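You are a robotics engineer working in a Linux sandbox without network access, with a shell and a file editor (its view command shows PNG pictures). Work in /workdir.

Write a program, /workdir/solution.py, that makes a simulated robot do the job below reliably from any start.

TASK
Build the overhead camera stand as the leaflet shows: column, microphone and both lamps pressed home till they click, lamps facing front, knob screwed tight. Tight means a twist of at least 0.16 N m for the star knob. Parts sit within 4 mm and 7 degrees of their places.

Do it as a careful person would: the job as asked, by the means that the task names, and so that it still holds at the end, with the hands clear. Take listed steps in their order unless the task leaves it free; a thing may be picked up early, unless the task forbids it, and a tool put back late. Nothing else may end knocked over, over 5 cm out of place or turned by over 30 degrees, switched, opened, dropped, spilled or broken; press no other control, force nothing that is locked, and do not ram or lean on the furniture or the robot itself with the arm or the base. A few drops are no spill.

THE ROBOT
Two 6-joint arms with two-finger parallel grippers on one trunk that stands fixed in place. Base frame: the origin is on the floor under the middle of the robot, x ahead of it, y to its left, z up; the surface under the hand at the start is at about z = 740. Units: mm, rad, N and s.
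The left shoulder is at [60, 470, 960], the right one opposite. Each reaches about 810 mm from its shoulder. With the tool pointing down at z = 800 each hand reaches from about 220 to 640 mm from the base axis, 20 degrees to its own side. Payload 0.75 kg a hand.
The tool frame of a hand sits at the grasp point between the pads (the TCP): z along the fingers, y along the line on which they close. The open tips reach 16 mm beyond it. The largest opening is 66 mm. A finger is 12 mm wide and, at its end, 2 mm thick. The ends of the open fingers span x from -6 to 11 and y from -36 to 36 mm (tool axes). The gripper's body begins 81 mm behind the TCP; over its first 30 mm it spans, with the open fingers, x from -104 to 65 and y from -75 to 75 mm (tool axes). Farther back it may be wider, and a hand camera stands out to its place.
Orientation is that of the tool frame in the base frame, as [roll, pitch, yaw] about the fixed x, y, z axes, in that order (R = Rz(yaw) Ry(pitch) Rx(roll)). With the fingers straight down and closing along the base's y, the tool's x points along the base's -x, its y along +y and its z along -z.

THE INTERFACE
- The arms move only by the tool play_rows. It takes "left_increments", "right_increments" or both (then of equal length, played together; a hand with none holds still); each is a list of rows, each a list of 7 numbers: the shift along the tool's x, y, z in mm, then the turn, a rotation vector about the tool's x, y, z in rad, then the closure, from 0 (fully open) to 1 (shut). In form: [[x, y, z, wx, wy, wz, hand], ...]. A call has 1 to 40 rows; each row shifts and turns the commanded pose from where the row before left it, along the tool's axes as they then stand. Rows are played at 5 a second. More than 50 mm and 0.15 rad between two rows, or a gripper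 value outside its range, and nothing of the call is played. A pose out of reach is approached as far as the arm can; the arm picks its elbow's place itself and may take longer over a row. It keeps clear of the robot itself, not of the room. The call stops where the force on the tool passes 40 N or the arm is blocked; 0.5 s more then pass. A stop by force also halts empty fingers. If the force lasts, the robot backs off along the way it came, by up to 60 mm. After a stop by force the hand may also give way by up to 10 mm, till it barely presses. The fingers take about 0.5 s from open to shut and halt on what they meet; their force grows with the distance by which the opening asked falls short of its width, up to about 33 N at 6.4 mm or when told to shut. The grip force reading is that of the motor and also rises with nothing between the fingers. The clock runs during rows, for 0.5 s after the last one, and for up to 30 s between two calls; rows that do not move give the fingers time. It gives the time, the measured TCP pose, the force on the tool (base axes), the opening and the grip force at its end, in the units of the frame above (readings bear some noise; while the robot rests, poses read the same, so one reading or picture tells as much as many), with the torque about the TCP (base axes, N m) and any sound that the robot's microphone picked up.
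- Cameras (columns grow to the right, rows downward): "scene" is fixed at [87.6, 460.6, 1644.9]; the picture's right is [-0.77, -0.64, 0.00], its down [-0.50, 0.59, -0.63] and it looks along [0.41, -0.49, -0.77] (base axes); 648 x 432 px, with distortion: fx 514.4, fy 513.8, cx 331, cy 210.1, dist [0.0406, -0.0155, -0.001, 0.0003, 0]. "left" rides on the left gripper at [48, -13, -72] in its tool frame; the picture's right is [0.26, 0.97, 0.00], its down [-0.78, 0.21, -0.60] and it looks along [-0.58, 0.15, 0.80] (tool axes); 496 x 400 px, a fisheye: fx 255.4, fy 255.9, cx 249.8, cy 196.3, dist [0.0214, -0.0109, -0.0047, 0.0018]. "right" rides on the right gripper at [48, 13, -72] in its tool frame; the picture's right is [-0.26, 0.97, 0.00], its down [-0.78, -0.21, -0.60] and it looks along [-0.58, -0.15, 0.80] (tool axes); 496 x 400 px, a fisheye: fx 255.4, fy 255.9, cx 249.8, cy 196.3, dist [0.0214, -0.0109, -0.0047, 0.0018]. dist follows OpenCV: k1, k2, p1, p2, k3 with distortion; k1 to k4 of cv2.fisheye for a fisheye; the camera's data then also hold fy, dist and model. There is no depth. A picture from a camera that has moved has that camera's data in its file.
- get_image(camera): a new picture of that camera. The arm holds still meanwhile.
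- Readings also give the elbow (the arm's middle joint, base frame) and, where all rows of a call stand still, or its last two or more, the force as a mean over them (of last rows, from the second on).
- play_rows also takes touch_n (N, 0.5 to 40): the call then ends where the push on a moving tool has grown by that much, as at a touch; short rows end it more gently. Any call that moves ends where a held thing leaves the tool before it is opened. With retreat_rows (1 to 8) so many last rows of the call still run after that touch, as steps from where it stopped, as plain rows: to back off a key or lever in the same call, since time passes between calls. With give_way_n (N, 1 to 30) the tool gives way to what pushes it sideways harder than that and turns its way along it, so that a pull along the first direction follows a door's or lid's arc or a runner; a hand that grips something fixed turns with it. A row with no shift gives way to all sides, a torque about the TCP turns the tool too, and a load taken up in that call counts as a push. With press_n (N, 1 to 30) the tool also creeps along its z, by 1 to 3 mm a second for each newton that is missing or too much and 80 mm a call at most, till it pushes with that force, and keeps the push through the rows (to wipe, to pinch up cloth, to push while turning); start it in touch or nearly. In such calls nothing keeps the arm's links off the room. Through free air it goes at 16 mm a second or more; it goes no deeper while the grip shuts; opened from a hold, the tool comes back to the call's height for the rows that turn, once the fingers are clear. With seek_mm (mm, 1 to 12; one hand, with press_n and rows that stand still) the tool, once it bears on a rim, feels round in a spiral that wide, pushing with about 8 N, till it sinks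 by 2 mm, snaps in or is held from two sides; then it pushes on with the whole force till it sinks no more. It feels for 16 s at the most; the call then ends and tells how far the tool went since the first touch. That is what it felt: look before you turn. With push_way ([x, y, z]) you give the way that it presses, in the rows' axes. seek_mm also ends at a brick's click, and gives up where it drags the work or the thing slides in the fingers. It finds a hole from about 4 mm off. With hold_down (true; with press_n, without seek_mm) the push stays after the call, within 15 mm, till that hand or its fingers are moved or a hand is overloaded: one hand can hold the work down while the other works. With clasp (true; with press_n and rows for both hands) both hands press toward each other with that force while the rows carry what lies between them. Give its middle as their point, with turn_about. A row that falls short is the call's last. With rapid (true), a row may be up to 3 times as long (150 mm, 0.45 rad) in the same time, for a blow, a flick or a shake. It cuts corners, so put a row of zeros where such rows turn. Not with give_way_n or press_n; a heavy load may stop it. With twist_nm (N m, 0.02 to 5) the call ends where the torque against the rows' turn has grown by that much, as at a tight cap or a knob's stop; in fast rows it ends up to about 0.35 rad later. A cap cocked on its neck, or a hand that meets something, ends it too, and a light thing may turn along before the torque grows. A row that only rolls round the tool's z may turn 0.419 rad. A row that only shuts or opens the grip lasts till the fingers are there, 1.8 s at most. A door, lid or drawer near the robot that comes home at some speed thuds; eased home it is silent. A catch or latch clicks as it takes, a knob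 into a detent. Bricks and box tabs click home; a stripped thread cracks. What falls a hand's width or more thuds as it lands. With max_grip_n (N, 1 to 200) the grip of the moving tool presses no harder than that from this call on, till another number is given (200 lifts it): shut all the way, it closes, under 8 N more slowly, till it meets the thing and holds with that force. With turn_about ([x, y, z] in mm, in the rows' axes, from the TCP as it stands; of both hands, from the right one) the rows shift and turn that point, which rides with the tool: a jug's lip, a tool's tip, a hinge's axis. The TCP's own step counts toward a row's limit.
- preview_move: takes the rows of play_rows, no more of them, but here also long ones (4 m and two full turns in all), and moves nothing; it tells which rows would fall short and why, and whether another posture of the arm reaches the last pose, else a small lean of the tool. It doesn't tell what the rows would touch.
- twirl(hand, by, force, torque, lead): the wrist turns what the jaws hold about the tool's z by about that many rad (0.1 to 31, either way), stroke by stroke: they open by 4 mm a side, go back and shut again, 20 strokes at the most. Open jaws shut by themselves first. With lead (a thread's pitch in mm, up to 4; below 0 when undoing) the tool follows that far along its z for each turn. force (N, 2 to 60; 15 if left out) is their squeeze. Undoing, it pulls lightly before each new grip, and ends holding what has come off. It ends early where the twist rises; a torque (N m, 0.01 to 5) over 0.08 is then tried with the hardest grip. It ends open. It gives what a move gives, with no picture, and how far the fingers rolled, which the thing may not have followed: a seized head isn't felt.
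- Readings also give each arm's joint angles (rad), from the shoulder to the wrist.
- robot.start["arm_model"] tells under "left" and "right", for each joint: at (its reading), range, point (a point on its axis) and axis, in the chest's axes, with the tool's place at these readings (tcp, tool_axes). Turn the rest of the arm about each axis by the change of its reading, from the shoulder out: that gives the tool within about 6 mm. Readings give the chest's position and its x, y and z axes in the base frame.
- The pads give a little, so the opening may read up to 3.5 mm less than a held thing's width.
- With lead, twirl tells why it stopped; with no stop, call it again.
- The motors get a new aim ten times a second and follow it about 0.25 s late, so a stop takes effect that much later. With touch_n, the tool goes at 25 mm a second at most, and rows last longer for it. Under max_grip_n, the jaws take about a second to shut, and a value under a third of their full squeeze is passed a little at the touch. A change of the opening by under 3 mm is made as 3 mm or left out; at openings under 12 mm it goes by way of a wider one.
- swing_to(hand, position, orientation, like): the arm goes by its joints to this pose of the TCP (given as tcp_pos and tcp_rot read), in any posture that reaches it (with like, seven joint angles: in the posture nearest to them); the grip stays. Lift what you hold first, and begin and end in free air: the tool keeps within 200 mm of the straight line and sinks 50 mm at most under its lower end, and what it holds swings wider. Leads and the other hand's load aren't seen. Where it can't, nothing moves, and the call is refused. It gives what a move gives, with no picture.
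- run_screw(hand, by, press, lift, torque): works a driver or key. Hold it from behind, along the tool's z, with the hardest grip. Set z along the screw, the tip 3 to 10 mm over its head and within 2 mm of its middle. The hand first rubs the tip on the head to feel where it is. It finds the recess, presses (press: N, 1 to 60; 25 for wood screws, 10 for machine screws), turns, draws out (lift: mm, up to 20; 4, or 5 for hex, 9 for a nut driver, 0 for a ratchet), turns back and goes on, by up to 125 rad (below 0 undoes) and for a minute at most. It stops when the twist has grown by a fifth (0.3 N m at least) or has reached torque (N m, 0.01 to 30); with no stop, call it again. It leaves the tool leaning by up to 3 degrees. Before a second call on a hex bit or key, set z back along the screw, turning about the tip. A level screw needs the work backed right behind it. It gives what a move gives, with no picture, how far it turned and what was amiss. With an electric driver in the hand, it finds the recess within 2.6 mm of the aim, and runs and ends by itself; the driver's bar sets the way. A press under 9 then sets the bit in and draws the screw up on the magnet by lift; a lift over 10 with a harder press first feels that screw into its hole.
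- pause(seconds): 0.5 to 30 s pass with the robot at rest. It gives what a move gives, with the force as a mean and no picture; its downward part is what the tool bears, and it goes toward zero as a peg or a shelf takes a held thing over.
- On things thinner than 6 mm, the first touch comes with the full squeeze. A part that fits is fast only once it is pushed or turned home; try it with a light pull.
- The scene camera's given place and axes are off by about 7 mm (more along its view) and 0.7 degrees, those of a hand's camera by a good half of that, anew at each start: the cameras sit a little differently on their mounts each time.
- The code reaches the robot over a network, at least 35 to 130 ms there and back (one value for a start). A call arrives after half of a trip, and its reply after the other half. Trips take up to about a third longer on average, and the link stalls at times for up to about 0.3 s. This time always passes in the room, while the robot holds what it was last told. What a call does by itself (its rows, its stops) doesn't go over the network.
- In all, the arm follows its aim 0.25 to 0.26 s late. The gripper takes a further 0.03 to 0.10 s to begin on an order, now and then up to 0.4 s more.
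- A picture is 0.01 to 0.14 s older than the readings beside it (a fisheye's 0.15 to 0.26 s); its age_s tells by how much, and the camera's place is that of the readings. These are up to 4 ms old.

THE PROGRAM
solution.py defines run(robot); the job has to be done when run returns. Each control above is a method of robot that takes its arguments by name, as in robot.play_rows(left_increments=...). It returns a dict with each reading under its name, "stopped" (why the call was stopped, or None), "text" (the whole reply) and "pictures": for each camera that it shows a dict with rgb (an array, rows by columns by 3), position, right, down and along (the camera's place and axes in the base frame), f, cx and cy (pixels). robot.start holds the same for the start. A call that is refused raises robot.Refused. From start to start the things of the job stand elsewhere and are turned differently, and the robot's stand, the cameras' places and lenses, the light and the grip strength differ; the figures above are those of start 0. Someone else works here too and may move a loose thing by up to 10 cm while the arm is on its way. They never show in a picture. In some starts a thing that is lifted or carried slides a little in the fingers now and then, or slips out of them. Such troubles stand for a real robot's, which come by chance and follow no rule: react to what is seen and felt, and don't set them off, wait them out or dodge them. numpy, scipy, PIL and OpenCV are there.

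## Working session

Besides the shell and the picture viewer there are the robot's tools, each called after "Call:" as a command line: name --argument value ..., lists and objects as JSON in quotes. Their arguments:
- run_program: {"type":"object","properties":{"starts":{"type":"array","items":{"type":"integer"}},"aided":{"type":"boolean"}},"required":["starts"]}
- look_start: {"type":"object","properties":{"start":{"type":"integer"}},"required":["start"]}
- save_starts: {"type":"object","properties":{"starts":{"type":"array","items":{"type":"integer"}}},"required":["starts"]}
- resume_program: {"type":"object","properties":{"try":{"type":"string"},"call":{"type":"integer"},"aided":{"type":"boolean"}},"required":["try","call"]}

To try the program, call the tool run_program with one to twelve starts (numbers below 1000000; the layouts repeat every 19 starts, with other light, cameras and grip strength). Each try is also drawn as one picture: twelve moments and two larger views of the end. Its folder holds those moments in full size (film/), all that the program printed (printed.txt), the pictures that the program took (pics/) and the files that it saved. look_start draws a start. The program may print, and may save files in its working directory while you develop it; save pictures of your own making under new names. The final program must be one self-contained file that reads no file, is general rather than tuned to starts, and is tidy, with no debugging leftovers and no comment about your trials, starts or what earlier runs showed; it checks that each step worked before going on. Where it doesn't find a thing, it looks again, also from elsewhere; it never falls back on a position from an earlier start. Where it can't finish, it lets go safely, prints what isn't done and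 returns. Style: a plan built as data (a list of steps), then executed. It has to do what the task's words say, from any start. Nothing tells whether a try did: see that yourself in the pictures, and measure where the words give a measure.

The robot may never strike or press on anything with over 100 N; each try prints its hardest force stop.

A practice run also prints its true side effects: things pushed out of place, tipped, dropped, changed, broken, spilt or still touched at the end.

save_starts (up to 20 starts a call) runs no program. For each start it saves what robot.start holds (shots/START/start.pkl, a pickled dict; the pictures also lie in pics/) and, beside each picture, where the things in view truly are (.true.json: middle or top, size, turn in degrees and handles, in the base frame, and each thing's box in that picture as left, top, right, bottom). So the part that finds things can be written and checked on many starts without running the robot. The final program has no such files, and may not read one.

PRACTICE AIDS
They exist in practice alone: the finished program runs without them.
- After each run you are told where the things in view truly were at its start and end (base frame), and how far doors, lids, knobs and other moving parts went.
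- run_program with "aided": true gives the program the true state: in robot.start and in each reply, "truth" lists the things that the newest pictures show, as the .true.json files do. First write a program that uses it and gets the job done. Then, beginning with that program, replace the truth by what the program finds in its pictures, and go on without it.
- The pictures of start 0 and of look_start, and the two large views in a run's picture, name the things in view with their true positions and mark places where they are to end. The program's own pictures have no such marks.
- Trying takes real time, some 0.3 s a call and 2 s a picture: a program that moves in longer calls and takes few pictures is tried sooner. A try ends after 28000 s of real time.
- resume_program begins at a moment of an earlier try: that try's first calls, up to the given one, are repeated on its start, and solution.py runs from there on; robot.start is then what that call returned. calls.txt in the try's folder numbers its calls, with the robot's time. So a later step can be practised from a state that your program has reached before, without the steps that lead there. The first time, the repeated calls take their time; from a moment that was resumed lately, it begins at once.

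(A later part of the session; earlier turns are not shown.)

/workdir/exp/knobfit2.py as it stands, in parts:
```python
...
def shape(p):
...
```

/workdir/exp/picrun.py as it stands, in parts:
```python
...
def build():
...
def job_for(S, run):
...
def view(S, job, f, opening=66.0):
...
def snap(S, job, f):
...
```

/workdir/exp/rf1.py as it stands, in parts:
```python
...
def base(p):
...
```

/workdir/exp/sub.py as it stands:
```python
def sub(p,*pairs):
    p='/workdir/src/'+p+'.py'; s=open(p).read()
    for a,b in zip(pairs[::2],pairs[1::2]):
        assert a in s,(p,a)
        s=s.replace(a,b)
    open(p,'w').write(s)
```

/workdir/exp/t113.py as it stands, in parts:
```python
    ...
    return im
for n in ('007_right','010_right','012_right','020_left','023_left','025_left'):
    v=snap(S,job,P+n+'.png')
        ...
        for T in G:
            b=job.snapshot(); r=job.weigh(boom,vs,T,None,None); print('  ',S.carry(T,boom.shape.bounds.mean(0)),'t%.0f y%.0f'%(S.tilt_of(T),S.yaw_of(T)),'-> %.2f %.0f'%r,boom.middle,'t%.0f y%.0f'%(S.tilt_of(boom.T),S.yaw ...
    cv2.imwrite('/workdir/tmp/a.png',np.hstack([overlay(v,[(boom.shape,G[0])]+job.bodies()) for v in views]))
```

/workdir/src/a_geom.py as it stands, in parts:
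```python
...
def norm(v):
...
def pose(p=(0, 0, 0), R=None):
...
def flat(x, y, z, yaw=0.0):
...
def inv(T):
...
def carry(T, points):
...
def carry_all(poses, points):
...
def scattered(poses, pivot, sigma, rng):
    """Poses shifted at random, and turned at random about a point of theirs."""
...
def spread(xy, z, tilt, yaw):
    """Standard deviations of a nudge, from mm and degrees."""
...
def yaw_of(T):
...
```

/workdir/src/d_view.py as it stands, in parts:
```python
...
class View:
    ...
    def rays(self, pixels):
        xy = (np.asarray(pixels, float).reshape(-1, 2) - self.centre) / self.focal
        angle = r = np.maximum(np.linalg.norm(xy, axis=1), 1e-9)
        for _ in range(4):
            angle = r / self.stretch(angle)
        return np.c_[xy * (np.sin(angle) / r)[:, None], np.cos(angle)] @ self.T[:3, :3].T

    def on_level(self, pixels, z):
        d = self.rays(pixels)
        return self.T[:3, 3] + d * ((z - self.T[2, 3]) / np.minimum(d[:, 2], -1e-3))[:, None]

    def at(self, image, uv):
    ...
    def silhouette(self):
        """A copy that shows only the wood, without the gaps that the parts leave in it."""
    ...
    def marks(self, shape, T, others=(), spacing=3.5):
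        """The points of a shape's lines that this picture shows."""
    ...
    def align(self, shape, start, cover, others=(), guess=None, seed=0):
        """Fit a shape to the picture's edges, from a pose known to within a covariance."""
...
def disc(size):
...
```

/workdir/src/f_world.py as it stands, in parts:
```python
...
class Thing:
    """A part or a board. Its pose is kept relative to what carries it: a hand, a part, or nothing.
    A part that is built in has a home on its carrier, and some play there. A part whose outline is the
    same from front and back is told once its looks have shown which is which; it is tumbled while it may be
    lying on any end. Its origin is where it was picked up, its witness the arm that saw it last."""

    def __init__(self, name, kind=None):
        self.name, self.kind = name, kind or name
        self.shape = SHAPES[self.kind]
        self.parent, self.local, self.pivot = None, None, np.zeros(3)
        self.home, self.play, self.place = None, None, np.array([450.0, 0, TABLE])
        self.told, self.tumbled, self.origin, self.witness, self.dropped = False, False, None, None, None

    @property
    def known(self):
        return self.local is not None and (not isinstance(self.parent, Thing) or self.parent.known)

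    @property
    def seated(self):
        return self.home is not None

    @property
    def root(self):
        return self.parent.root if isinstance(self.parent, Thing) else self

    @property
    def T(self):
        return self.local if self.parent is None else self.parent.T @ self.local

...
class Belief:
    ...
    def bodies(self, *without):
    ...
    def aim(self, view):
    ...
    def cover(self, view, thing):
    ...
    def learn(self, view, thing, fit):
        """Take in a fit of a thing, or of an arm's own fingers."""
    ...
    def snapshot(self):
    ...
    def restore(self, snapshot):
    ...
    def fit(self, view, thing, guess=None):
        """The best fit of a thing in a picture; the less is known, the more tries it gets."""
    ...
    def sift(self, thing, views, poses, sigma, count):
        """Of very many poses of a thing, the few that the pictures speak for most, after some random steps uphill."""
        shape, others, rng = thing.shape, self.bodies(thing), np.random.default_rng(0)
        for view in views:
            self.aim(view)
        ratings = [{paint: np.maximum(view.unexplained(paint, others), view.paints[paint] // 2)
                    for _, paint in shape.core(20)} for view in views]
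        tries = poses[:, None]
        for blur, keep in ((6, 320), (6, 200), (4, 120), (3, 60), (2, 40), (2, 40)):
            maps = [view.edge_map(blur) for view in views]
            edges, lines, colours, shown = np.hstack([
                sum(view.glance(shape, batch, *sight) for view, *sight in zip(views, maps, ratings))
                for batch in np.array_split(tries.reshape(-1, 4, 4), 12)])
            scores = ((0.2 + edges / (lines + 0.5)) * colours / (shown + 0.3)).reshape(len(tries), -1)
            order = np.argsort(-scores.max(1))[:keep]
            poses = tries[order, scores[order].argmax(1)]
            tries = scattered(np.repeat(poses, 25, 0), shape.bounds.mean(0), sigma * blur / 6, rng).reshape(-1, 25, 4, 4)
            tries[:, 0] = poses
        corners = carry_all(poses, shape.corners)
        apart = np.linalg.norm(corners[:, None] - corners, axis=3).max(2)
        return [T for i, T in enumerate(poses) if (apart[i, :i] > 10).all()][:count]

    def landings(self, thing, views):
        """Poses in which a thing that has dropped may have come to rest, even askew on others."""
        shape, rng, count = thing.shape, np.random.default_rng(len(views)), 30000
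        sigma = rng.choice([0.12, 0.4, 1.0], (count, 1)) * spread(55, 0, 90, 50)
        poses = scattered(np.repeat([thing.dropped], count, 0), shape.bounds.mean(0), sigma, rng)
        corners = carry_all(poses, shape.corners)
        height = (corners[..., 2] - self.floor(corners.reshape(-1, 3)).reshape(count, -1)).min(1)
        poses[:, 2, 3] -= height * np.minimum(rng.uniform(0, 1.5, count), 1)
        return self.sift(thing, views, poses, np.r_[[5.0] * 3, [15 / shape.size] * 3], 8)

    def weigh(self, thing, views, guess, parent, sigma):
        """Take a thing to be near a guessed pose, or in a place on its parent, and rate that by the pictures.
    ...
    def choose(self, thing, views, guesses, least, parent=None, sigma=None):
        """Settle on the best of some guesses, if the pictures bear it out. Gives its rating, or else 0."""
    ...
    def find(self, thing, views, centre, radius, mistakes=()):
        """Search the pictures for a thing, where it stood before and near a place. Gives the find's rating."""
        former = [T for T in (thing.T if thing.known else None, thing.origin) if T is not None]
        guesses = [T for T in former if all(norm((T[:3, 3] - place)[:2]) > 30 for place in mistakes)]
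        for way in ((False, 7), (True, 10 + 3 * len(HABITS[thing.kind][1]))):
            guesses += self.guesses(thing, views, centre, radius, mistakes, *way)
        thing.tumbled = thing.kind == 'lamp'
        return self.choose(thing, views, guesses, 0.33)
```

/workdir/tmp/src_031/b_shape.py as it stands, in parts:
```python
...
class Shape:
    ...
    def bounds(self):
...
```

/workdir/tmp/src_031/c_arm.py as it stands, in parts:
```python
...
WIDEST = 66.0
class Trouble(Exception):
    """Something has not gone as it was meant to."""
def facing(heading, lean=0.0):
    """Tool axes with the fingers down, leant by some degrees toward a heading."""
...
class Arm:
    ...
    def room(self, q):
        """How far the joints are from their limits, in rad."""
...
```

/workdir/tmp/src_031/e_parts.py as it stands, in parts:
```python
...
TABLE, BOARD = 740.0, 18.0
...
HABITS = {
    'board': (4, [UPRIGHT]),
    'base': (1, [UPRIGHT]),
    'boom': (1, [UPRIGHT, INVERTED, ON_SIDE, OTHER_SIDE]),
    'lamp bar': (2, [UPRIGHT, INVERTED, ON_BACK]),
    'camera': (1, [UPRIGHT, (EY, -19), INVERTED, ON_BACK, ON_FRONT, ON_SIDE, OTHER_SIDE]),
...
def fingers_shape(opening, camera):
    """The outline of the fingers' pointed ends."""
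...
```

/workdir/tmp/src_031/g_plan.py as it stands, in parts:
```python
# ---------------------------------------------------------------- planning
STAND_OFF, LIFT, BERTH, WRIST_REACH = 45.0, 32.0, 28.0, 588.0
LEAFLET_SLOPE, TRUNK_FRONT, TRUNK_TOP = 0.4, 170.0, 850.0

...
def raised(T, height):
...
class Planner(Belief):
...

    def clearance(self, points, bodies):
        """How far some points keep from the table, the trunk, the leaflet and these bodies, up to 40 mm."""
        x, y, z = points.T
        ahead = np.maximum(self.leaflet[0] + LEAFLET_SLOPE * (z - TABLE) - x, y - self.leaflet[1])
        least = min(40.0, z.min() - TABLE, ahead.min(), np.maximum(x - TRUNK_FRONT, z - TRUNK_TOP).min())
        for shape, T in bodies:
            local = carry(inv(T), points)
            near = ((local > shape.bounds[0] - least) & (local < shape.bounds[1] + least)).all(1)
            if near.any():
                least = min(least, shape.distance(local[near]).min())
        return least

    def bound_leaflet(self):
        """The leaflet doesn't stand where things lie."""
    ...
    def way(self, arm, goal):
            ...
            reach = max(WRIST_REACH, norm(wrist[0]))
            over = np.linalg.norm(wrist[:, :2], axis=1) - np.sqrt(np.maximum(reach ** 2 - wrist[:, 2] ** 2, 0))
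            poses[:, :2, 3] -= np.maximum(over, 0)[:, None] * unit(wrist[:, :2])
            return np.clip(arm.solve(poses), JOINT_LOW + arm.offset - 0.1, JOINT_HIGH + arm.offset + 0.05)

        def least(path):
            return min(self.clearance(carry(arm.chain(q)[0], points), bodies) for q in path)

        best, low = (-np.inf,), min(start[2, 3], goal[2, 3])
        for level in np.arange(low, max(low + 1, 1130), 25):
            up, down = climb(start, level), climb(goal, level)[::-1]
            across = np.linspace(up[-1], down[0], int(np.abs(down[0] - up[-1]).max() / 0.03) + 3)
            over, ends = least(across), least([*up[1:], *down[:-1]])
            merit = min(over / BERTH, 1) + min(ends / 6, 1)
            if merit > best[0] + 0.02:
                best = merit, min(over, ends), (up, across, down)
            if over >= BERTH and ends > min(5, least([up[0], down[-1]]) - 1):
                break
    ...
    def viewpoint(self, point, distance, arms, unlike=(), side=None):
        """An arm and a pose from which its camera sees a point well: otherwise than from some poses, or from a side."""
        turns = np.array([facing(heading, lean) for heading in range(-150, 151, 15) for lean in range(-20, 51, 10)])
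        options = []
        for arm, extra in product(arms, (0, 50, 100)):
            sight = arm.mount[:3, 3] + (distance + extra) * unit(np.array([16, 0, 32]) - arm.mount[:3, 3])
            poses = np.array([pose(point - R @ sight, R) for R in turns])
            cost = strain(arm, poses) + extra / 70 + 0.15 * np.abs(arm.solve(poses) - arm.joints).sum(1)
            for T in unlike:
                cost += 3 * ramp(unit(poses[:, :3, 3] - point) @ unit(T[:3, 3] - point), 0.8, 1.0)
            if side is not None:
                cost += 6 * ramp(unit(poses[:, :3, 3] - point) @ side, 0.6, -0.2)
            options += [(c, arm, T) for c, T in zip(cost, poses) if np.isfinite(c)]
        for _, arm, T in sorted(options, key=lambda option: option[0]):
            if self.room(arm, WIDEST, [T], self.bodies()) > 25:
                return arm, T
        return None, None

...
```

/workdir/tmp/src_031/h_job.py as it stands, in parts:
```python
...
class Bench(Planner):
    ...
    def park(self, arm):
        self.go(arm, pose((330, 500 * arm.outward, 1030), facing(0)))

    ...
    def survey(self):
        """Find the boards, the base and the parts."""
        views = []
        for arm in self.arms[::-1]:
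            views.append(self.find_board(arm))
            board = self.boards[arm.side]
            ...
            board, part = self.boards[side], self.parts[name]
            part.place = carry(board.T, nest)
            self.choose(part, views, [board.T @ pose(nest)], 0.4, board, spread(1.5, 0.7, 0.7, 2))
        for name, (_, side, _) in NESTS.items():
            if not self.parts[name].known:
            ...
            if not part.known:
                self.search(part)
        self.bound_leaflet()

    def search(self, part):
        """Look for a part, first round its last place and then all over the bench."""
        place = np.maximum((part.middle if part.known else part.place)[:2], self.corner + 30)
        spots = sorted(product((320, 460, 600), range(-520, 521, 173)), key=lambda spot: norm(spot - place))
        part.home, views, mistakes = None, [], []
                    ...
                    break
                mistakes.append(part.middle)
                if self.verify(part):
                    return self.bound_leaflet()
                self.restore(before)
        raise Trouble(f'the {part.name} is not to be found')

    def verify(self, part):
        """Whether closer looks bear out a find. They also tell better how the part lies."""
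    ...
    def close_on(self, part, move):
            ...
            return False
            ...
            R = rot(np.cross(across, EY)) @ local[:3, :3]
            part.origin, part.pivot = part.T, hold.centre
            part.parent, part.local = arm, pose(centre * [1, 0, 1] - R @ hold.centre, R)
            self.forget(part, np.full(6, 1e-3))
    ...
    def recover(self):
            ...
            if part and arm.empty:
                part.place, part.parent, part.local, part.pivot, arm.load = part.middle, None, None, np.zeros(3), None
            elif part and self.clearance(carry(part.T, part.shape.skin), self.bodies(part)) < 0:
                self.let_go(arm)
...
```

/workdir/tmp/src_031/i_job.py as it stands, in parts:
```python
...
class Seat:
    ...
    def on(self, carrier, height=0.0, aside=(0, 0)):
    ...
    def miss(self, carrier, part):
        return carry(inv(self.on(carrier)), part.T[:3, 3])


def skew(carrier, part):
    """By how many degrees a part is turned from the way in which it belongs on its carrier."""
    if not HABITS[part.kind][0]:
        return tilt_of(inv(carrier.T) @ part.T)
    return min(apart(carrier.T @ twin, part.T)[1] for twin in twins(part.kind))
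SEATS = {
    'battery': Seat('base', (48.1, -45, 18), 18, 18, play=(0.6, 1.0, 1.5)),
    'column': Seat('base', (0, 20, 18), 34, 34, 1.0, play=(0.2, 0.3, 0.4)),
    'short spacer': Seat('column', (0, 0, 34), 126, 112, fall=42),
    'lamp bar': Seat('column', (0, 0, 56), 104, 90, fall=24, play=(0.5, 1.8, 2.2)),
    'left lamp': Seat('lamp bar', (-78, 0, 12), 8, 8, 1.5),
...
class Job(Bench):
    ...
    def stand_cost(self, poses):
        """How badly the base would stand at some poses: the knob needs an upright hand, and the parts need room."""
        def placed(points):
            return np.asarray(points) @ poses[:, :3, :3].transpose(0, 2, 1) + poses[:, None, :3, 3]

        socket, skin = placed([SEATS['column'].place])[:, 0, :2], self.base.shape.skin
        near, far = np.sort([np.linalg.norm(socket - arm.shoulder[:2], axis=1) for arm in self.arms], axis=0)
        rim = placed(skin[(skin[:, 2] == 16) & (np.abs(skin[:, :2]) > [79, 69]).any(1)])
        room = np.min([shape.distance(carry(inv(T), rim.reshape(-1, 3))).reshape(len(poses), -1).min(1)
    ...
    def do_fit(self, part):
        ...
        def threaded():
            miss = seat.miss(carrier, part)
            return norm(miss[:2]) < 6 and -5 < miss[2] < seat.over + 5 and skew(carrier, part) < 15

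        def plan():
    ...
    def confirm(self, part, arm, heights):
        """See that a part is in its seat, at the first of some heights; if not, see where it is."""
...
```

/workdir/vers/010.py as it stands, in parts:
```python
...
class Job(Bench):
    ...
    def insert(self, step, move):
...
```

View /workdir/tmp/a.png

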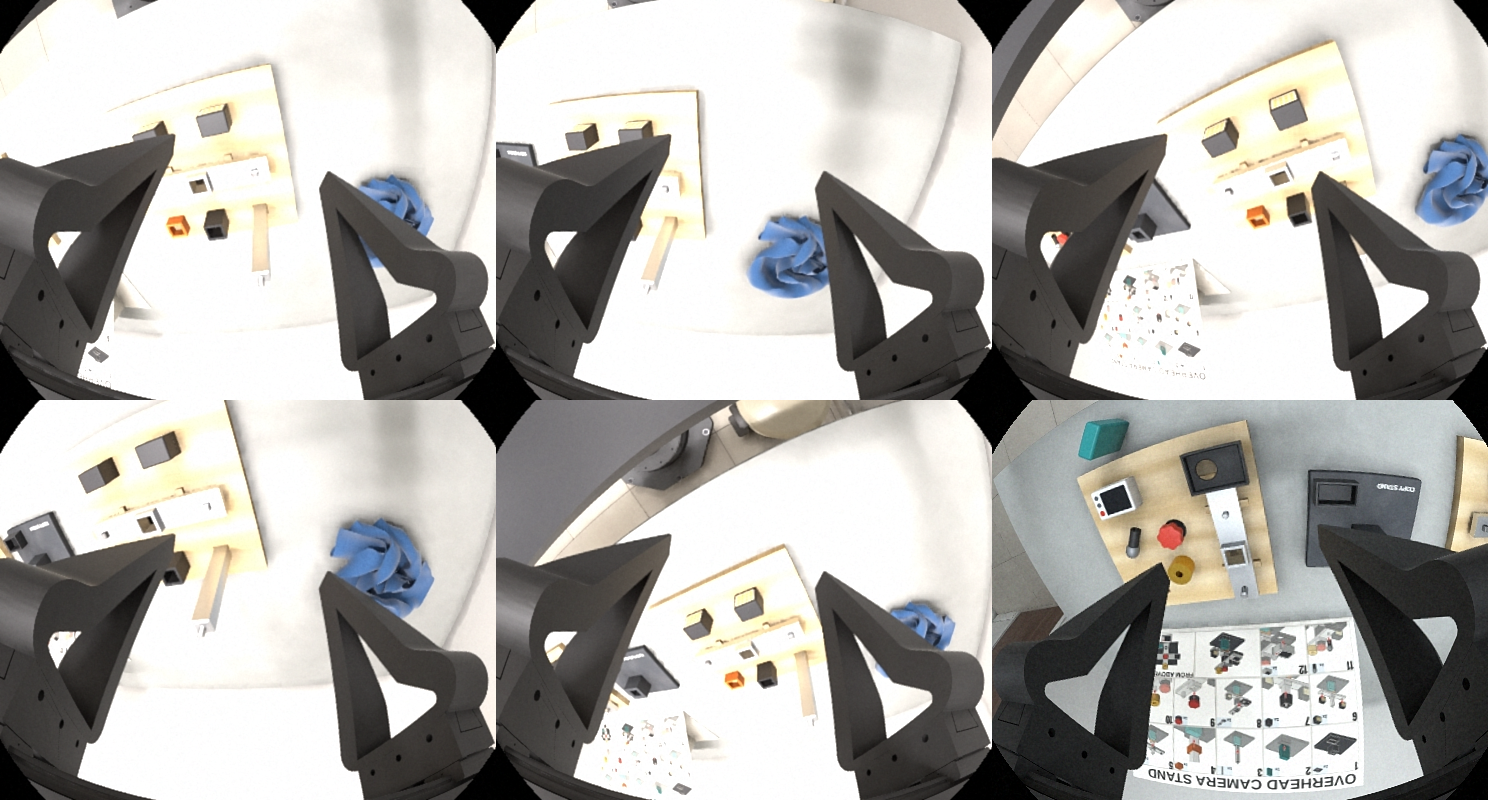

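```bash
cd /workdir; cat src/x_dev.py; cat dev.sh build.sh nt.sh; sed -n 60,109p src/a_geom.py; sed -n 68,94p src/e_parts.py
```

```text
# ---------------------------------------------------------------- development only
import pickle, time, traceback, os, sys
np.set_printoptions(precision=1, suppress=True, linewidth=200)
ROBOT, JOB, DRAW = None, None, True


class Logged:
    def __init__(self, robot):
        self.robot, self.start, self.Refused, self.n, self.last = robot, robot.start, robot.Refused, 0, robot.start
        self.f = open('log.pk', 'wb')
        pickle.dump(('start', None, robot.start), self.f)

    def __getattr__(self, name):
        if name.startswith('__'):

        def call(**k):
            o = getattr(self.robot, name)(**k)
            self.n += 1
            self.last = dict(self.last, **o)
            pickle.dump((name, k, o), self.f)
            self.f.flush()
            extra = [l[:230] for l in o['text'].split('\n') if not l.startswith(('clock', 'left', 'right_', 'right j', 'chest', 'taken', 'truth', 'stops so'))]
            if extra:
                note('   <', name, *extra)
            return o
        return call


def note(*a):
    head = f"[{ROBOT.n} {ROBOT.last.get('clock', 0):.0f}s]" if ROBOT else ''
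    with open('notes.txt', 'a') as f:
        print(head, *[np.round(b, 2) if isinstance(b, (float, np.floating)) else b for b in a], file=f)


def six(T):
    return f'{T[:3, 3]} t{tilt_of(T):.1f} y{yaw_of(T):.1f}'


def overlay(v, bodies, zoom=1.5):
    im = (255 * (v.rgb[..., ::-1] / 255.) ** .7).astype(np.uint8)
    im = cv2.resize(im, None, fx=zoom, fy=zoom, interpolation=cv2.INTER_CUBIC)
    for i, (s, T) in enumerate(bodies):
        for u in v.marks(s, T, v.in_line(s, T, bodies[:i] + bodies[i + 1:]), 6).uv:
            cv2.circle(im, tuple(np.rint((u + .5) * zoom * 4 - 2).astype(int)), 2, (0, 255, 0), -1, cv2.LINE_AA, 2)
    return cv2.rotate(im, cv2.ROTATE_180)


def hook(cls, name, before=None, after=None):
    old = getattr(cls, name)

    def new(self, *a, **k):
        if before:
            before(self, *a, **k)
        r = old(self, *a, **k)
        if after:
            after(self, r, *a, **k)
        return r
    setattr(cls, name, new)


def dump_state(job, start):
    def ref(x):
        if isinstance(x, Arm): return ('@arm', x.side)
        if isinstance(x, Thing): return ('@thing', x.name)
        if type(x) is list: return [ref(y) for y in x]
        return x
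    skip = ('robot', 'shape', 'slot', 'things', 'arms', 'parts', 'boards', 'base')
    plain = lambda o: {k: ref(v) for k, v in vars(o).items() if k not in skip}
    start = {k: v for k, v in start.items() if k not in ('text', 'truth')}
    start['text'] = ''
    start['pictures'] = {k: dict(v, rgb=np.zeros((8, 8, 3), np.uint8)) for k, v in start['pictures'].items()}
    return dict(start=start, job=plain(job), arms=[plain(a) for a in job.arms], things=[plain(t) for t in job.things])


def load_state(robot):
    import base64, zlib
    st = pickle.loads(zlib.decompress(base64.b64decode(STATE)))
    job = Job(SimpleNamespace(start=st['start']))
    def deref(x):
        if type(x) is tuple and x and isinstance(x[0], str) and x[0] == '@arm': return next(a for a in job.arms if a.side == x[1])
        if type(x) is tuple and x and isinstance(x[0], str) and x[0] == '@thing': return next(t for t in job.things if t.name == x[1])
        if type(x) is list: return [deref(y) for y in x]
        return x
    for o, d in [(job, st['job']), *zip(job.arms, st['arms']), *zip(job.things, st['things'])]:
        vars(o).update({k: deref(v) for k, v in d.items()})
    for o in [job, *job.arms]:
        o.robot = robot
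    robot.first = st['start']
    return job


TRUE = {'base': 'camera stand base', 'battery': 'battery pack', 'boom': 'camera boom', 'camera': 'small camera', 'column': 'square column', 'lamp': 'little lamp', 'knob': 'star knob'}
CUR = [None]


def truth_of(t):
    return min([x for x in ROBOT.last.get('truth') or [] if x['name'] == TRUE.get(t.kind, t.kind)], key=lambda x: norm(x['centre'] - t.middle), default=None)


def after_look(job, v, arm, *w):
    out = [f'stand {v.stand:.2f}' + ' BELIED' * bool(v.belied)] if v.stand else ['BELIED'] if v.belied else []
    for t in dict.fromkeys([*w, *[arm.load] * bool(arm.load)]):
        f = v.fits.get(t)
        s = f'{t.name} ' + (f'{f.edges:.2f}*{f.agree:.2f} s{f.surprise:.0f}' if f else 'NONE')
        if t.name == CUR[0] and t.name in SEATS:
            c = job.parts[SEATS[t.name].carrier]
            rel = inv(SEATS[t.name].on(c)) @ t.T
            if norm(rel[:2, 3]) < 25:
                s += f' miss{rel[:3, 3]} t{tilt_of(rel):.1f} y{wrap(yaw_of(rel), 360 / (HABITS[t.kind][0] or 360)):.1f}'
                a, b = truth_of(t), truth_of(c)
                if a and b:
                    s += f" ERR{(t.middle - c.middle - np.array(a['centre']) + b['centre']) @ c.T[:3, :3]} tt{a['tilt']}/{b['tilt']}"
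            if t is arm.load:
                s += f' h{carry(t.local, t.pivot)}'
        out.append(s)
    note('look', arm.side[0], '; '.join(out))
    if DRAW:
        cv2.imwrite(f'v{ROBOT.n:04d}.jpg', overlay(v, job.bodies()), [1, 88])


def show_move(job, m, part, *a, **k):
    P, S = m.lying @ m.hold.tool, getattr(m, 'seat', m.lying) @ m.hold.tool
    note('took', part.name, m.arm.side, f'cost {m.cost:.1f} w{m.hold.width} c{m.hold.centre} open{m.opening} lean {180 - tilt_of(P):.0f}/{180 - tilt_of(S):.0f} read w{m.arm.width}', six(m.lying))


def after_follow(arm, r, path, free=True, **k):
    if not free or not r:
        T, f = arm.chain(path[-1])[0], sys._getframe(2)
        while f.f_code.co_name in ('glide', 'new'):
            f = f.f_back
        if f.f_code.co_name != 'shift' or not r:
            fit = FIT[0] if FIT[0] and FIT[0].part is arm.load else None
            note('  ', f.f_code.co_name, 'short', gap(T, arm.T)[:3], 'F', np.array(ROBOT.last.get(arm.side + '_mean force', ROBOT.last[arm.side + '_wrist_force'])), *(['miss', fit.miss] if fit else []))


def after_roll(arm, r, *a, **k):
    if k:
        knob = truth_of(JOB.parts['knob'])
        note('   roll', r, k['twist_nm'], f'q6 {arm.q[5]:.2f} w{arm.width}', arm.T[:3, 3], 'Tz', ROBOT.last[arm.side + '_ft_torque'][2], knob and (knob['centre'][2], knob['yaw']))


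def before_attempt(job, action, *a):
    global JOB
    JOB = job
    name = action.__name__
    note('==', name, *[getattr(p, 'name', '') for p in a if isinstance(p, Thing)], f'cpu {time.process_time():.0f}')
    if name.startswith('do_'):
        CUR[0] = a[0].name
        job.step = name[3:], a[0].name
        pickle.dump(dump_state(job, ROBOT.first), open(f'state{ROBOT.n:04d}.pk', 'wb'))


def loud(job, action, *a):
    before_attempt(job, action, *a)
    try:
        action(*a)
    except Exception as trouble:
        note('TROUBLE', trouble, '' if isinstance(trouble, Trouble) else traceback.format_exc())
        print('Trouble:', CUR[0], str(trouble)[:60])
        return False
    return True


FIT = [None]
Job.attempt = loud
hook(Bench, 'look', after=after_look)
hook(Bench, 'take', after=show_move)
hook(Arm, 'follow', after=after_follow)
hook(Arm, 'roll', after=after_roll)
hook(Fitting, 'run', before=lambda f, t: FIT.__setitem__(0, f))
hook(Belief, 'choose', after=lambda j, r, t, *a, **k: note('  choose', t.name, float(r), (six(t.T) if t.root is not j.base or t is j.base else f'at{SEATS[t.name].miss(t.parent, t)} t{tilt_of(t.local):.1f} y{yaw_of(t.local):.1f}') if r else ''))
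hook(Bench, 'search', before=lambda j, p, *a: note('SEARCH', p.name))
hook(Bench, 'survey', after=lambda j, r: note('offsets', *[a.offset * 1000 for a in j.arms], *[gap(a.mount, a.bracket)[:3] for a in j.arms], 'leaflet', j.leaflet))
hook(Job, 'do_site', after=lambda j, r, b: note('base at', six(j.base.T), j.stand_cost(j.base.T[None])))
plain_run = run


def run(robot):
    global ROBOT
    ROBOT = Logged(robot)
    ROBOT.first = robot.start
    try:
        if 'STATE' in globals():
            job = load_state(ROBOT)
            print('undone', job.execute((PLAN + REPAIR)[PLAN.index(job.step):][:STEPS]))
            job.clear_off()
        else:
            plain_run(ROBOT)
        note('END')
    except Exception as e:
        note(traceback.format_exc())
        print('CRASH', CUR[0], repr(e)[:150])
#!/bin/bash
cd /workdir; ./build.sh solution.py a_geom b_shape c_arm d_view e_parts f_world g_plan h_job i_job x_dev "$@"; mkdir -p vers; cp solution.py vers/$(printf %03d $((10#$(ls runs | tail -1 | cut -c1-3)+1))).py
#!/bin/bash
# build.sh OUT parts...
out=$1; shift; cd /workdir; for p in "$@"; do cat src/$p.py; done > $out; python3 -m py_compile $out && wc -l $out
#!/bin/bash
# nt.sh RUN FROM TO : compact notes between two patterns
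sed -n "/$2/,/$3/p" /workdir/runs/$1/notes.txt | sed -E 's/base [0-9.*]+ sh[0-9.]+ s[0-9]+;? ?//; s/ sh[0-9.]+ s([0-9]+)/ s\1/g; s/\[ +/[/g; s/  +/ /g; s/ [0-9]+s\]/]/; s/ \(the readings are from.*//; s/hand(\[[^]]*\]).*/h\1/' | cut -c1-${4:-190}
    """Poses shifted at random, and turned at random about a point of theirs."""
    d, out = rng.standard_normal((len(poses), 6)) * sigma, poses.copy()
    out[:, :3, :3] = Rotation.from_rotvec(d[:, 3:]).as_matrix() @ poses[:, :3, :3]
    out[:, :3, 3] += d[:, :3] + (poses - out)[:, :3, :3] @ pivot
    return out


def nudged(T, d):
    """T shifted by d[:3] and turned about its own origin by d[3:], both in the outer axes."""
    return pose(T[:3, 3] + d[:3], rot(d[3:6]) @ T[:3, :3])


def shifted(T, v):
    return pose(T[:3, 3] + v, T[:3, :3])


def gap(A, B):
    """The nudge that takes B to A."""
    return np.r_[A[:3, 3] - B[:3, 3], rotvec(A[:3, :3] @ B[:3, :3].T)]


def apart(A, B):
    d = gap(A, B)
    return norm(d[:3]), float(np.degrees(norm(d[3:])))


def lever(a):
    """Turns a nudge about one point into the same nudge about the point a further on."""
    M = np.eye(6)
    M[:3, 3:] = np.cross(np.eye(3), a).T
    return M


def spread(xy, z, tilt, yaw):
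    """Standard deviations of a nudge, from mm and degrees."""
    return np.r_[xy, xy, z, np.radians([tilt, tilt, yaw])]


def yaw_of(T):
    return float(np.degrees(np.arctan2(T[1, 0], T[0, 0])))


def tilt_of(T):
    return float(np.degrees(np.arccos(np.clip(T[2, 2], -1, 1))))


def wrap(angle, period=360.0):
    return (angle + period / 2) % period - period / 2


    'microphone': (0, [UPRIGHT, (EX, 85)]),
}

# The parts in the order in which they are looked for: kind, board, and the nest that the board has for it.
NESTS = {
    'boom': ('boom', 'right', (-80, 36, 26)),
    'lamp bar': ('lamp bar', 'left', (0, 5, 26)),
    'camera': ('camera', 'right', (60, -75, 18)),
    'column': ('column', 'left', (-70, 85, 4)),
    'left lamp': ('lamp', 'left', (-45, -75, 18)),
    'right lamp': ('lamp', 'left', (45, -75, 18)),
    'battery': ('battery', 'right', (70, 85, 4)),
    'knob': ('knob', 'right', (0, -5, 18)),
    'counterweight': ('counterweight', 'right', (0, 85, 18)),
    'short spacer': ('short spacer', 'left', (70, 85, 18)),
    'long spacer': ('long spacer', 'left', (0, 85, 18)),
    'microphone': ('microphone', 'right', (75, 5, 18)),
}

# Where a part is gripped, best first: the axes along which the fingers may close ('r' for any way across a
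# round part), its width there, and the middle of the grip.
GRIPS = {
    'base': [('xy', 39.6, (0, 20, 36)), ('y', 31.7, (48, -45, 31))],
    'battery': [('y', 22, (0, 0, 56)), ('x', 44, (0, 0, 56))],
    'column': [('xy', 20, (0, 0, 100)), ('xy', 20, (0, 0, 125))],
    'short spacer': [('xy', 29.6, (0, 0, 12)), ('xy', 29.6, (0, 0, 15))],
    'long spacer': [('xy', 29.6, (0, 0, 26)), ('xy', 29.6, (0, 0, 31))],
```

```bash
cd /workdir/exp; cat > /tmp/e.py <<'EOF'
from sub import sub
sub('f_world',
'''    lying on any end. Its origin is where it was picked up, its witness the arm that saw it last."""
''',
'''    lying on any end, and fallen from a drop until it is found. Its origin is where it was picked up, its goal
    where it was to go, its place where it was lost or expected, its witness the arm that saw it last."""
''',
'''        self.home, self.play, self.place = None, None, np.array([450.0, 0, TABLE])
        self.told, self.tumbled, self.origin, self.witness, self.dropped = False, False, None, None, None
''',
'''        self.home, self.play, self.witness = None, None, None
        self.origin, self.goal, self.place = None, None, flat(450, 0, TABLE, 0)
        self.told, self.tumbled, self.fallen = False, False, False
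''',
'''    @property
    def middle(self):
        return carry(self.T, self.shape.bounds.mean(0))
''',
'''    @property
    def last(self):
        return self.T if self.known else self.place

    @property
    def middle(self):
        return carry(self.last, self.shape.bounds.mean(0))
''',
'''            tries = scattered(np.repeat(poses, 25, 0), shape.bounds.mean(0), sigma * blur / 6, rng).reshape(-1, 25, 4, 4)
            tries[:, 0] = poses
        corners = carry_all(poses, shape.corners)
        apart = np.linalg.norm(corners[:, None] - corners, axis=3).max(2)
        return [T for i, T in enumerate(poses) if (apart[i, :i] > 10).all()][:count]
''',
'''            tries = np.array([scattered(poses, shape.bounds.mean(0), sigma * blur / 6, rng) for _ in range(24)])
            tries = np.concatenate([poses[None], tries]).swapaxes(0, 1)
        corners = carry_all(poses, shape.corners)
        distances = np.linalg.norm(corners[:, None] - corners, axis=3).max(2)
        return [T for i, T in enumerate(poses) if (distances[i, :i] > 10).all()][:count]
''',
'''        """Poses in which a thing that has dropped may have come to rest, even askew on others."""''',
'''        """Poses in which a fallen thing may have come to rest, even askew on others."""''',
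'''np.repeat([thing.dropped], count, 0)''', '''np.repeat([thing.last], count, 0)''',
'''        """Search the pictures for a thing, where it stood before and near a place. Gives the find's rating."""
        former = [T for T in (thing.T if thing.known else None, thing.origin) if T is not None]
        guesses = [T for T in former if all(norm((T[:3, 3] - place)[:2]) > 30 for place in mistakes)]
        for way in ((False, 7), (True, 10 + 3 * len(HABITS[thing.kind][1]))):
            guesses += self.guesses(thing, views, centre, radius, mistakes, *way)
        thing.tumbled = thing.kind == 'lamp'
''',
'''        """Search the pictures for a thing: where it was or was to go, and near a place, but not in poses that
        have proved to be mistakes. Gives the find's rating."""
        former = [T for T in (thing.T if thing.known else None, thing.origin, thing.goal) if T is not None]
        guesses = [T for T in former if all(apart(T, wrong)[0] > 30 for wrong in mistakes)]
        places = [carry(wrong, thing.shape.bounds.mean(0)) for wrong in mistakes]
        for way in ((False, 7), (True, 10 + 3 * len(HABITS[thing.kind][1]))):
            guesses += self.guesses(thing, views, centre, radius, places, *way)
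        if thing.fallen and norm(thing.middle[:2] - centre) < radius:
            guesses += [T for T in self.landings(thing, views) if all(max(apart(T, wrong)) > 15 for wrong in mistakes)]
        thing.tumbled = thing.kind == 'lamp'
''')
sub('g_plan',
'''STAND_OFF, LIFT, BERTH, WRIST_REACH = 45.0, 32.0, 28.0, 588.0
''',
'''STAND_OFF, LIFT, BERTH, WRIST_REACH, ABOVE_ALL = 45.0, 32.0, 28.0, 588.0, 1030.0
''',
'''    def clearance(self, points, bodies):
''',
'''    @property
    def headroom(self):
        """How far a fallen part may stick up from whatever it has landed on."""
        return max(t.fallen * min(t.shape.size / 3, 75.0) for t in self.things)

    def clearance(self, points, bodies):
''',
'''        best, low = (-np.inf,), min(start[2, 3], goal[2, 3])
''',
'''        best, low = (-np.inf,), ABOVE_ALL if self.headroom else min(start[2, 3], goal[2, 3])
''',
'''            if self.room(arm, WIDEST, [T], self.bodies()) > 25:
''',
'''            if self.room(arm, WIDEST, [T, raised(T, -self.headroom)], self.bodies()) > 25:
''')
sub('h_job',
'''pose((330, 500 * arm.outward, 1030), facing(0))''', '''pose((330, 500 * arm.outward, ABOVE_ALL), facing(0))''',
'''            part.place = carry(board.T, nest)
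            self.choose(part, views, [board.T @ pose(nest)], 0.4, board, spread(1.5, 0.7, 0.7, 2))
''',
'''            part.place = board.T @ pose(nest)
            self.choose(part, views, [part.place], 0.4, board, spread(1.5, 0.7, 0.7, 2))
''',
'''        place = np.maximum((part.middle if part.known else part.place)[:2], self.corner + 30)
''',
'''        place = np.maximum(part.middle[:2], self.corner + 30)
''',
'''                mistakes.append(part.middle)
                if self.verify(part):
                    return self.bound_leaflet()
''',
'''                mistakes.append(part.T)
                if self.verify(part):
                    part.fallen = False
                    return self.bound_leaflet()
''',
'''            part.origin, part.pivot = part.T, hold.centre
''',
'''            part.origin, part.goal, part.pivot = part.T, move.seat, hold.centre
''',
'''                part.place, part.parent, part.local, part.pivot, arm.load = part.middle, None, None, np.zeros(3), None
''',
'''                part.place, part.fallen, part.pivot = part.T, True, np.zeros(3)
                part.parent = part.local = arm.load = None
''')
sub('i_job',
'''        return carry(inv(self.on(carrier)), part.T[:3, 3])

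''',
'''        return carry(inv(self.on(carrier)), part.T[:3, 3])

    def has(self, carrier, part, height):
        miss = self.miss(carrier, part)
        return norm(miss[:2]) < 4 and abs(miss[2] - height) < self.slack and skew(carrier, part) < 7

''',
'''        def placed(points):
            return np.asarray(points) @ poses[:, :3, :3].transpose(0, 2, 1) + poses[:, None, :3, 3]

        socket, skin = placed([SEATS['column'].place])[:, 0, :2], self.base.shape.skin
''',
'''        socket, skin = carry_all(poses, [SEATS['column'].place])[:, 0, :2], self.base.shape.skin
''',
'''        rim = placed(skin[''', '''        rim = carry_all(poses, skin[''',
'''        for _ in range(4):
            if part.seated:
                return
''',
'''        for _ in range(4):
            if not part.known:
                self.search(part)
            if not part.seated and seat.has(carrier, part, seat.rest):
                self.confirm(part, self.busy[0], [seat.rest])
            if part.seated:
                return
''',
'''                miss = seat.miss(carrier, part)
                if norm(miss[:2]) < 4 and abs(miss[2] - heights[0]) < seat.slack and skew(carrier, part) < 7:
''',
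'''                if seat.has(carrier, part, heights[0]):
''',
'''        self.search(part)
        raise Trouble(f'the {part.name} has left its seat')
''',
'''        part.fallen = True
        self.search(part)
        raise Trouble(f'the {part.name} has left its seat')
''')
EOF
PYTHONPATH=$PYTHONPATH:. python3 /tmp/e.py; cd ..; sed -n 45,60p src/a_geom.py; grep -n "\.place\b" src/[a-i]_*.py | cut -c1-150
```

```text
def inv(T):
    return pose(-T[:3, :3].T @ T[:3, 3], T[:3, :3].T)


def carry(T, points):
    return np.asarray(points, float) @ T[:3, :3].T + T[:3, 3]


def carry_all(poses, points):
    return np.asarray(points, float) @ poses[:, :3, :3].transpose(0, 2, 1) + poses[:, None, :3, 3]


def scattered(poses, pivot, sigma, rng):
    """Poses shifted at random, and turned at random about a point of theirs."""
src/f_world.py:14:        self.origin, self.goal, self.place = None, None, flat(450, 0, TABLE, 0)
src/f_world.py:35:        return self.T if self.known else self.place
src/h_job.py:181:            part.place = board.T @ pose(nest)
src/h_job.py:182:            self.choose(part, views, [part.place], 0.4, board, spread(1.5, 0.7, 0.7, 2))
src/h_job.py:323:                part.place, part.fallen, part.pivot = part.T, True, np.zeros(3)
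src/i_job.py:9:        self.carrier, self.place, self.slack = carrier, np.array(place, float), slack
src/i_job.py:15:        return carrier.T @ pose(self.place + (*aside, height))
src/i_job.py:114:        socket, skin = carry_all(poses, [SEATS['column'].place])[:, 0, :2], self.base.shape.skin
src/i_job.py:222:                    part.home, part.play = pose(seat.place + heights[0] * EZ), seat.play
src/i_job.py:323:            knob.home, knob.play = pose(seat.place + 2 * EZ), spread(0.5, 3, 0.5, 20)
```

```bash
cd /workdir; cat > exp/t111.py <<'EOF'
import sys,time; sys.path.insert(0,'/workdir/exp')
from picrun import *
np.set_printoptions(precision=1,suppress=True,linewidth=200)
S=build(); P='/workdir/runs/032_start111/pics/'
job=job_for(S,None)
for arm,f in zip(job.arms,('019_left','006_right')):
    v=view(S,job,P+f+'.png'); shape,cover=S.fingers_shape(66,arm.mount),job.cover(v,arm)
    job.learn(v,arm,max((v.align(shape,arm.T,cover,seed=s) for s in range(5)),key=lambda f:f.edges))
def overlay(v,bodies):
    im=v.rgb[...,::-1].copy(); job.aim(v)
    for i,(s,T) in enumerate(bodies):
        for u in v.marks(s,T,bodies[:i]+bodies[i+1:],4).uv: cv2.circle(im,tuple(np.rint(u).astype(int)),1,(0,0,255) if i==0 else (0,200,0),-1)
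    return im
if __name__=='__main__':
    ims=[]
    for n in ('020_left','025_left','028_left'):
        v=snap(S,job,P+n+'.png'); s=v.silhouette()
        burnt=np.uint8(v.smooth.min(2)>250)
        ims.append(np.vstack([np.dstack([v.paints['wood']*v.free,burnt*90,v.paints['yellow']*v.free]),np.dstack([s.paints['wood']]*3)]))
        print(n,job.arms[0].cast, burnt[v.free>0].mean())
    cv2.imwrite('/workdir/tmp/a.png',np.hstack(ims))
    v=snap(S,job,P+'025_left.png')
    for y in range(70,230,20): print(y,[tuple(int(c) for c in v.smooth[y,x]) for x in range(200,370,28)])
EOF
python3 exp/t111.py
```

```text
020_left [ 0.  0. -0.] 0.5599070483079144
025_left [ 0.  0. -0.] 0.5248915431408472
028_left [ 0.  0. -0.] 0.42695916311752996
70 [(253, 254, 253), (254, 254, 254), (217, 211, 204), (254, 254, 245), (254, 254, 238), (254, 254, 220), (254, 254, 254)]
90 [(254, 254, 254), (246, 239, 214), (253, 254, 243), (254, 240, 183), (254, 229, 176), (254, 254, 254), (253, 250, 244)]
110 [(254, 254, 254), (254, 254, 210), (254, 254, 221), (123, 119, 119), (154, 143, 125), (254, 254, 254), (222, 218, 210)]
130 [(254, 254, 239), (243, 237, 187), (254, 254, 243), (254, 254, 235), (254, 246, 188), (254, 254, 210), (254, 254, 253)]
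150 [(254, 254, 253), (128, 124, 126), (254, 254, 206), (254, 253, 209), (245, 225, 190), (254, 254, 254), (253, 254, 215)]
170 [(254, 254, 248), (254, 254, 241), (247, 226, 189), (253, 251, 241), (254, 253, 254), (254, 254, 242), (253, 253, 225)]
190 [(254, 254, 254), (254, 254, 254), (253, 254, 254), (254, 254, 241), (254, 248, 189), (69, 64, 61), (254, 254, 212)]
210 [(254, 254, 254), (253, 254, 254), (219, 133, 72), (254, 254, 217), (90, 81, 73), (66, 62, 59), (65, 63, 60)]
```

View /workdir/tmp/a.png

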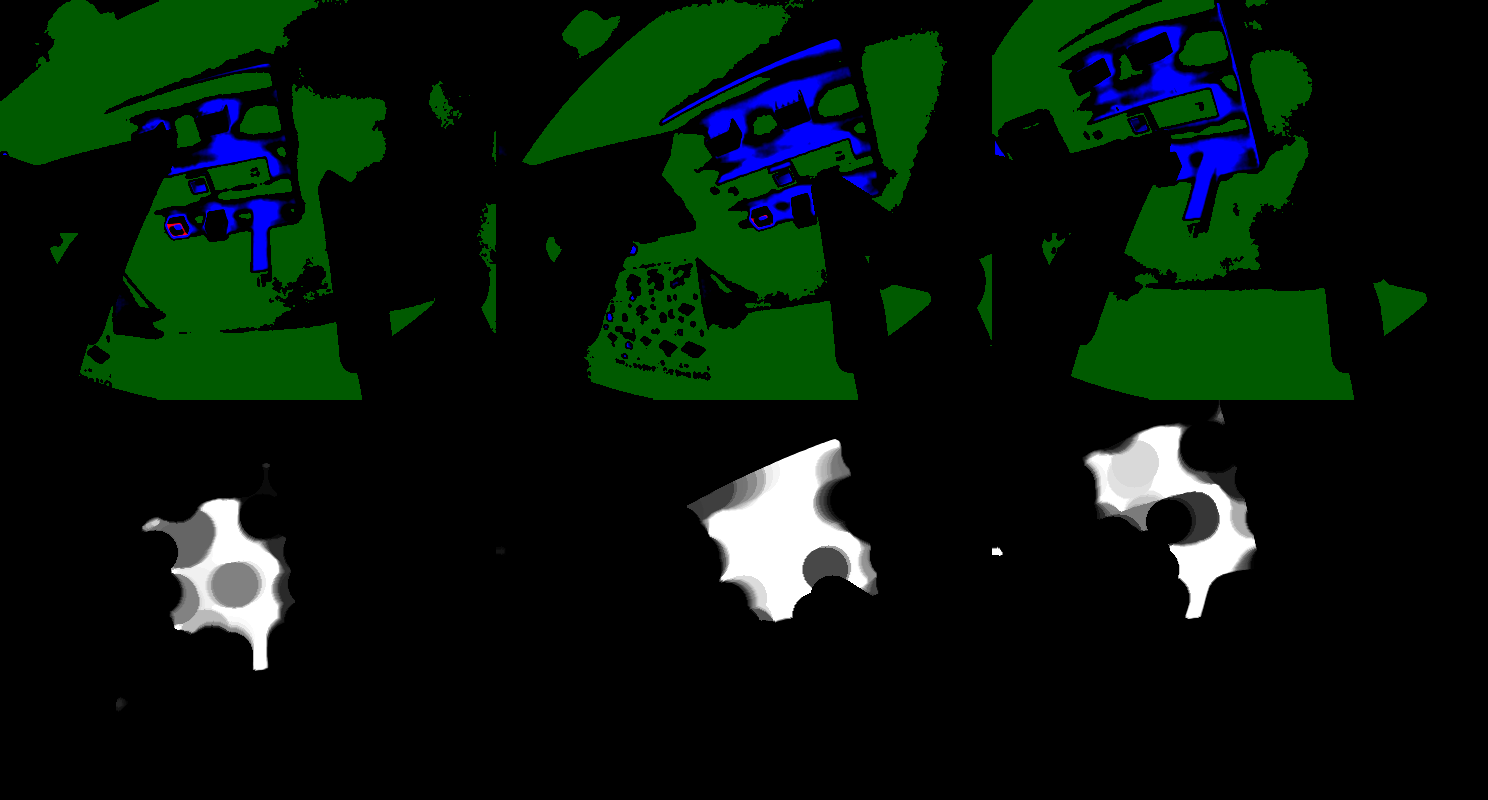

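```bash
cd /workdir; cat > exp/t111b.py <<'EOF'
from t111 import *
board=job.boards['left']; ims=[]
for n,spot in (('020_left',(450,270)),('023_left',(420,380)),('025_left',(440,160)),('028_left',(560,300)),('030_left',(330,280))):
    v=snap(S,job,P+n+'.png')
    v.free[cv2.erode(np.uint8(v.smooth.min(2)>250),S.disc(7))>0]=0
    b=job.snapshot()
    poses=S.scattered(np.repeat([S.flat(*spot,740,-90)],30000,0),np.zeros(3),S.spread(90,0,0,6),np.random.default_rng(0))
    t=time.time(); G=job.sift(board,[v],poses,S.spread(5,0,0,1.5),6); print(n,'%.1fs'%(time.time()-t))
    for T in G[:4]:
        r=job.weigh(board,[v],T,None,None); f=job.fit(v,board); print('  ',T[:2,3],'y%.0f'%S.yaw_of(T),'-> %.2f %.0f'%r,board.T[:2,3],'y%.0f'%S.yaw_of(board.T), f and 'e%.2f a%.2f sp%.2f sh%.2f'%(f.edges,f.agree,f.spill,f.share)); job.restore(b)
    ims.append(overlay(v,[(board.shape,G[0])]))
cv2.imwrite('/workdir/tmp/a.png',np.vstack([np.hstack(ims[:3]),np.hstack(ims[3:]+[0*ims[0]])]))
EOF
cd exp; python3 t111b.py; sed -n 1,30p ../src/e_parts.py | head -5; grep -n "def core" -A16 ../src/b_shape.py; grep -n "board" ../src/e_parts.py
```

```text
020_left 1.9s
   [499.9 142.3] y-92 -> 0.12 135 [499.9 142.3] y-92 e0.74 a0.24 sp0.04 sh0.81
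   [495.1 147.9] y-95 -> 0.17 168 [502.1 155.3] y-94 e0.74 a0.24 sp0.04 sh0.81
   [509.9 140.1] y-103 -> 0.06 112 [509.9 140.1] y-103 e0.75 a0.24 sp0.04 sh0.81
023_left 2.0s
   [494.3 180.8] y-94 -> 0.20 146 [486.2 167.6] y-92 e0.89 a0.26 sp0.04 sh0.71
   [483.9 173.7] y-91 -> 0.21 146 [486.4 168.2] y-91 e0.89 a0.26 sp0.03 sh0.71
   [487.7 183.3] y-96 -> 0.19 149 [484.9 169. ] y-93 e0.88 a0.25 sp0.03 sh0.71
   [408.  185.7] y-95 -> 0.09 84 [384.7 202.8] y-93 e0.71 a0.18 sp0.12 sh0.35
025_left 1.9s
   [621.1 178.2] y-90 -> 0.16 107 [655.8 161.7] y-91 e0.70 a0.35 sp0.40 sh0.64
   [375.7  95.2] y-85 -> 0.13 125 [382.2  97.6] y-89 e0.59 a0.31 sp0.24 sh0.62
   [375.9 102.8] y-88 -> 0.15 125 [380.9  99.6] y-90 e0.60 a0.34 sp0.23 sh0.61
   [490.9 168.9] y-90 -> 0.27 162 [474.5 170.6] y-91 e0.93 a0.34 sp0.00 sh0.58
028_left 1.8s
   [477.6 179.2] y-92 -> 0.23 149 [485.7 166.8] y-91 e0.82 a0.32 sp0.03 sh0.61
   [494.6 183. ] y-95 -> 0.22 149 [489.1 165.9] y-92 e0.83 a0.31 sp0.03 sh0.62
   [495.8 176.2] y-92 -> 0.22 149 [491.1 167.6] y-91 e0.82 a0.31 sp0.03 sh0.62
030_left 1.8s
   [502.7 154.3] y-98 -> 0.21 125 [477.9 151.6] y-93 e0.72 a0.33 sp0.05 sh0.68
   [491.2 163.6] y-89 -> 0.21 122 [483.7 162.9] y-90 e0.72 a0.33 sp0.05 sh0.67
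   [367.5 123.2] y-95 -> 0.11 100 [360.7 102.1] y-91 e0.62 a0.28 sp0.34 sh0.56
   [533.1 164.5] y-90 -> 0.16 129 [541.2 161.8] y-92 e0.64 a0.28 sp0.10 sh0.82
# ---------------------------------------------------------------- the kit
# Every part has z up from its foot and its front toward -y, as it sits in the finished stand.
TABLE, BOARD = 740.0, 18.0


167:    def core(self, count=40):
168-        """Points spread through the material, each with its paint."""
169-        solids = [s for s in self.solids if s.paint and s.half.min() > 3]
170-        shares = np.array([np.prod(np.sort(s.half)[1:]) for s in solids])
171-        rng, out = np.random.default_rng(0), []
172-        for s, share in zip(solids, shares / shares.sum()):
173-            points = s.mid + np.clip(rng.uniform(-1.3, 1.3, (400, 3)), -1, 1) * np.maximum(s.half - 2, 1)
174-            out += [(p, s.paint) for p in points[s.distance(points) < -0.9][:round(count * share)]]
175-        return out
176-
177-    def outline(self, eye):
178-        """The lines that face the eye, in the shape's own axes: a row for each point, with its place,
179-        its direction, the place of the unrounded edge, a weight and the line's number."""
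180-        L = self.packed
181-        P, D, n1, n2, r = L[:, 0:3], L[:, 3:6], L[:, 6:9], L[:, 9:12], L[:, 12:13]
182-        axis = P - r * (n1 + n2)
183-        sight = unit(eye - axis)
9:    kit['board'] = Shape(3.0)
10:    kit['board'].box(0, 0, 250, 250, 0, BOARD, 'wood', foot=0.5)
56:    'board': (4, [UPRIGHT]),
71:# The parts in the order in which they are looked for: kind, board, and the nest that the board has for it.
103:GROUND = ('board', 'base')
```

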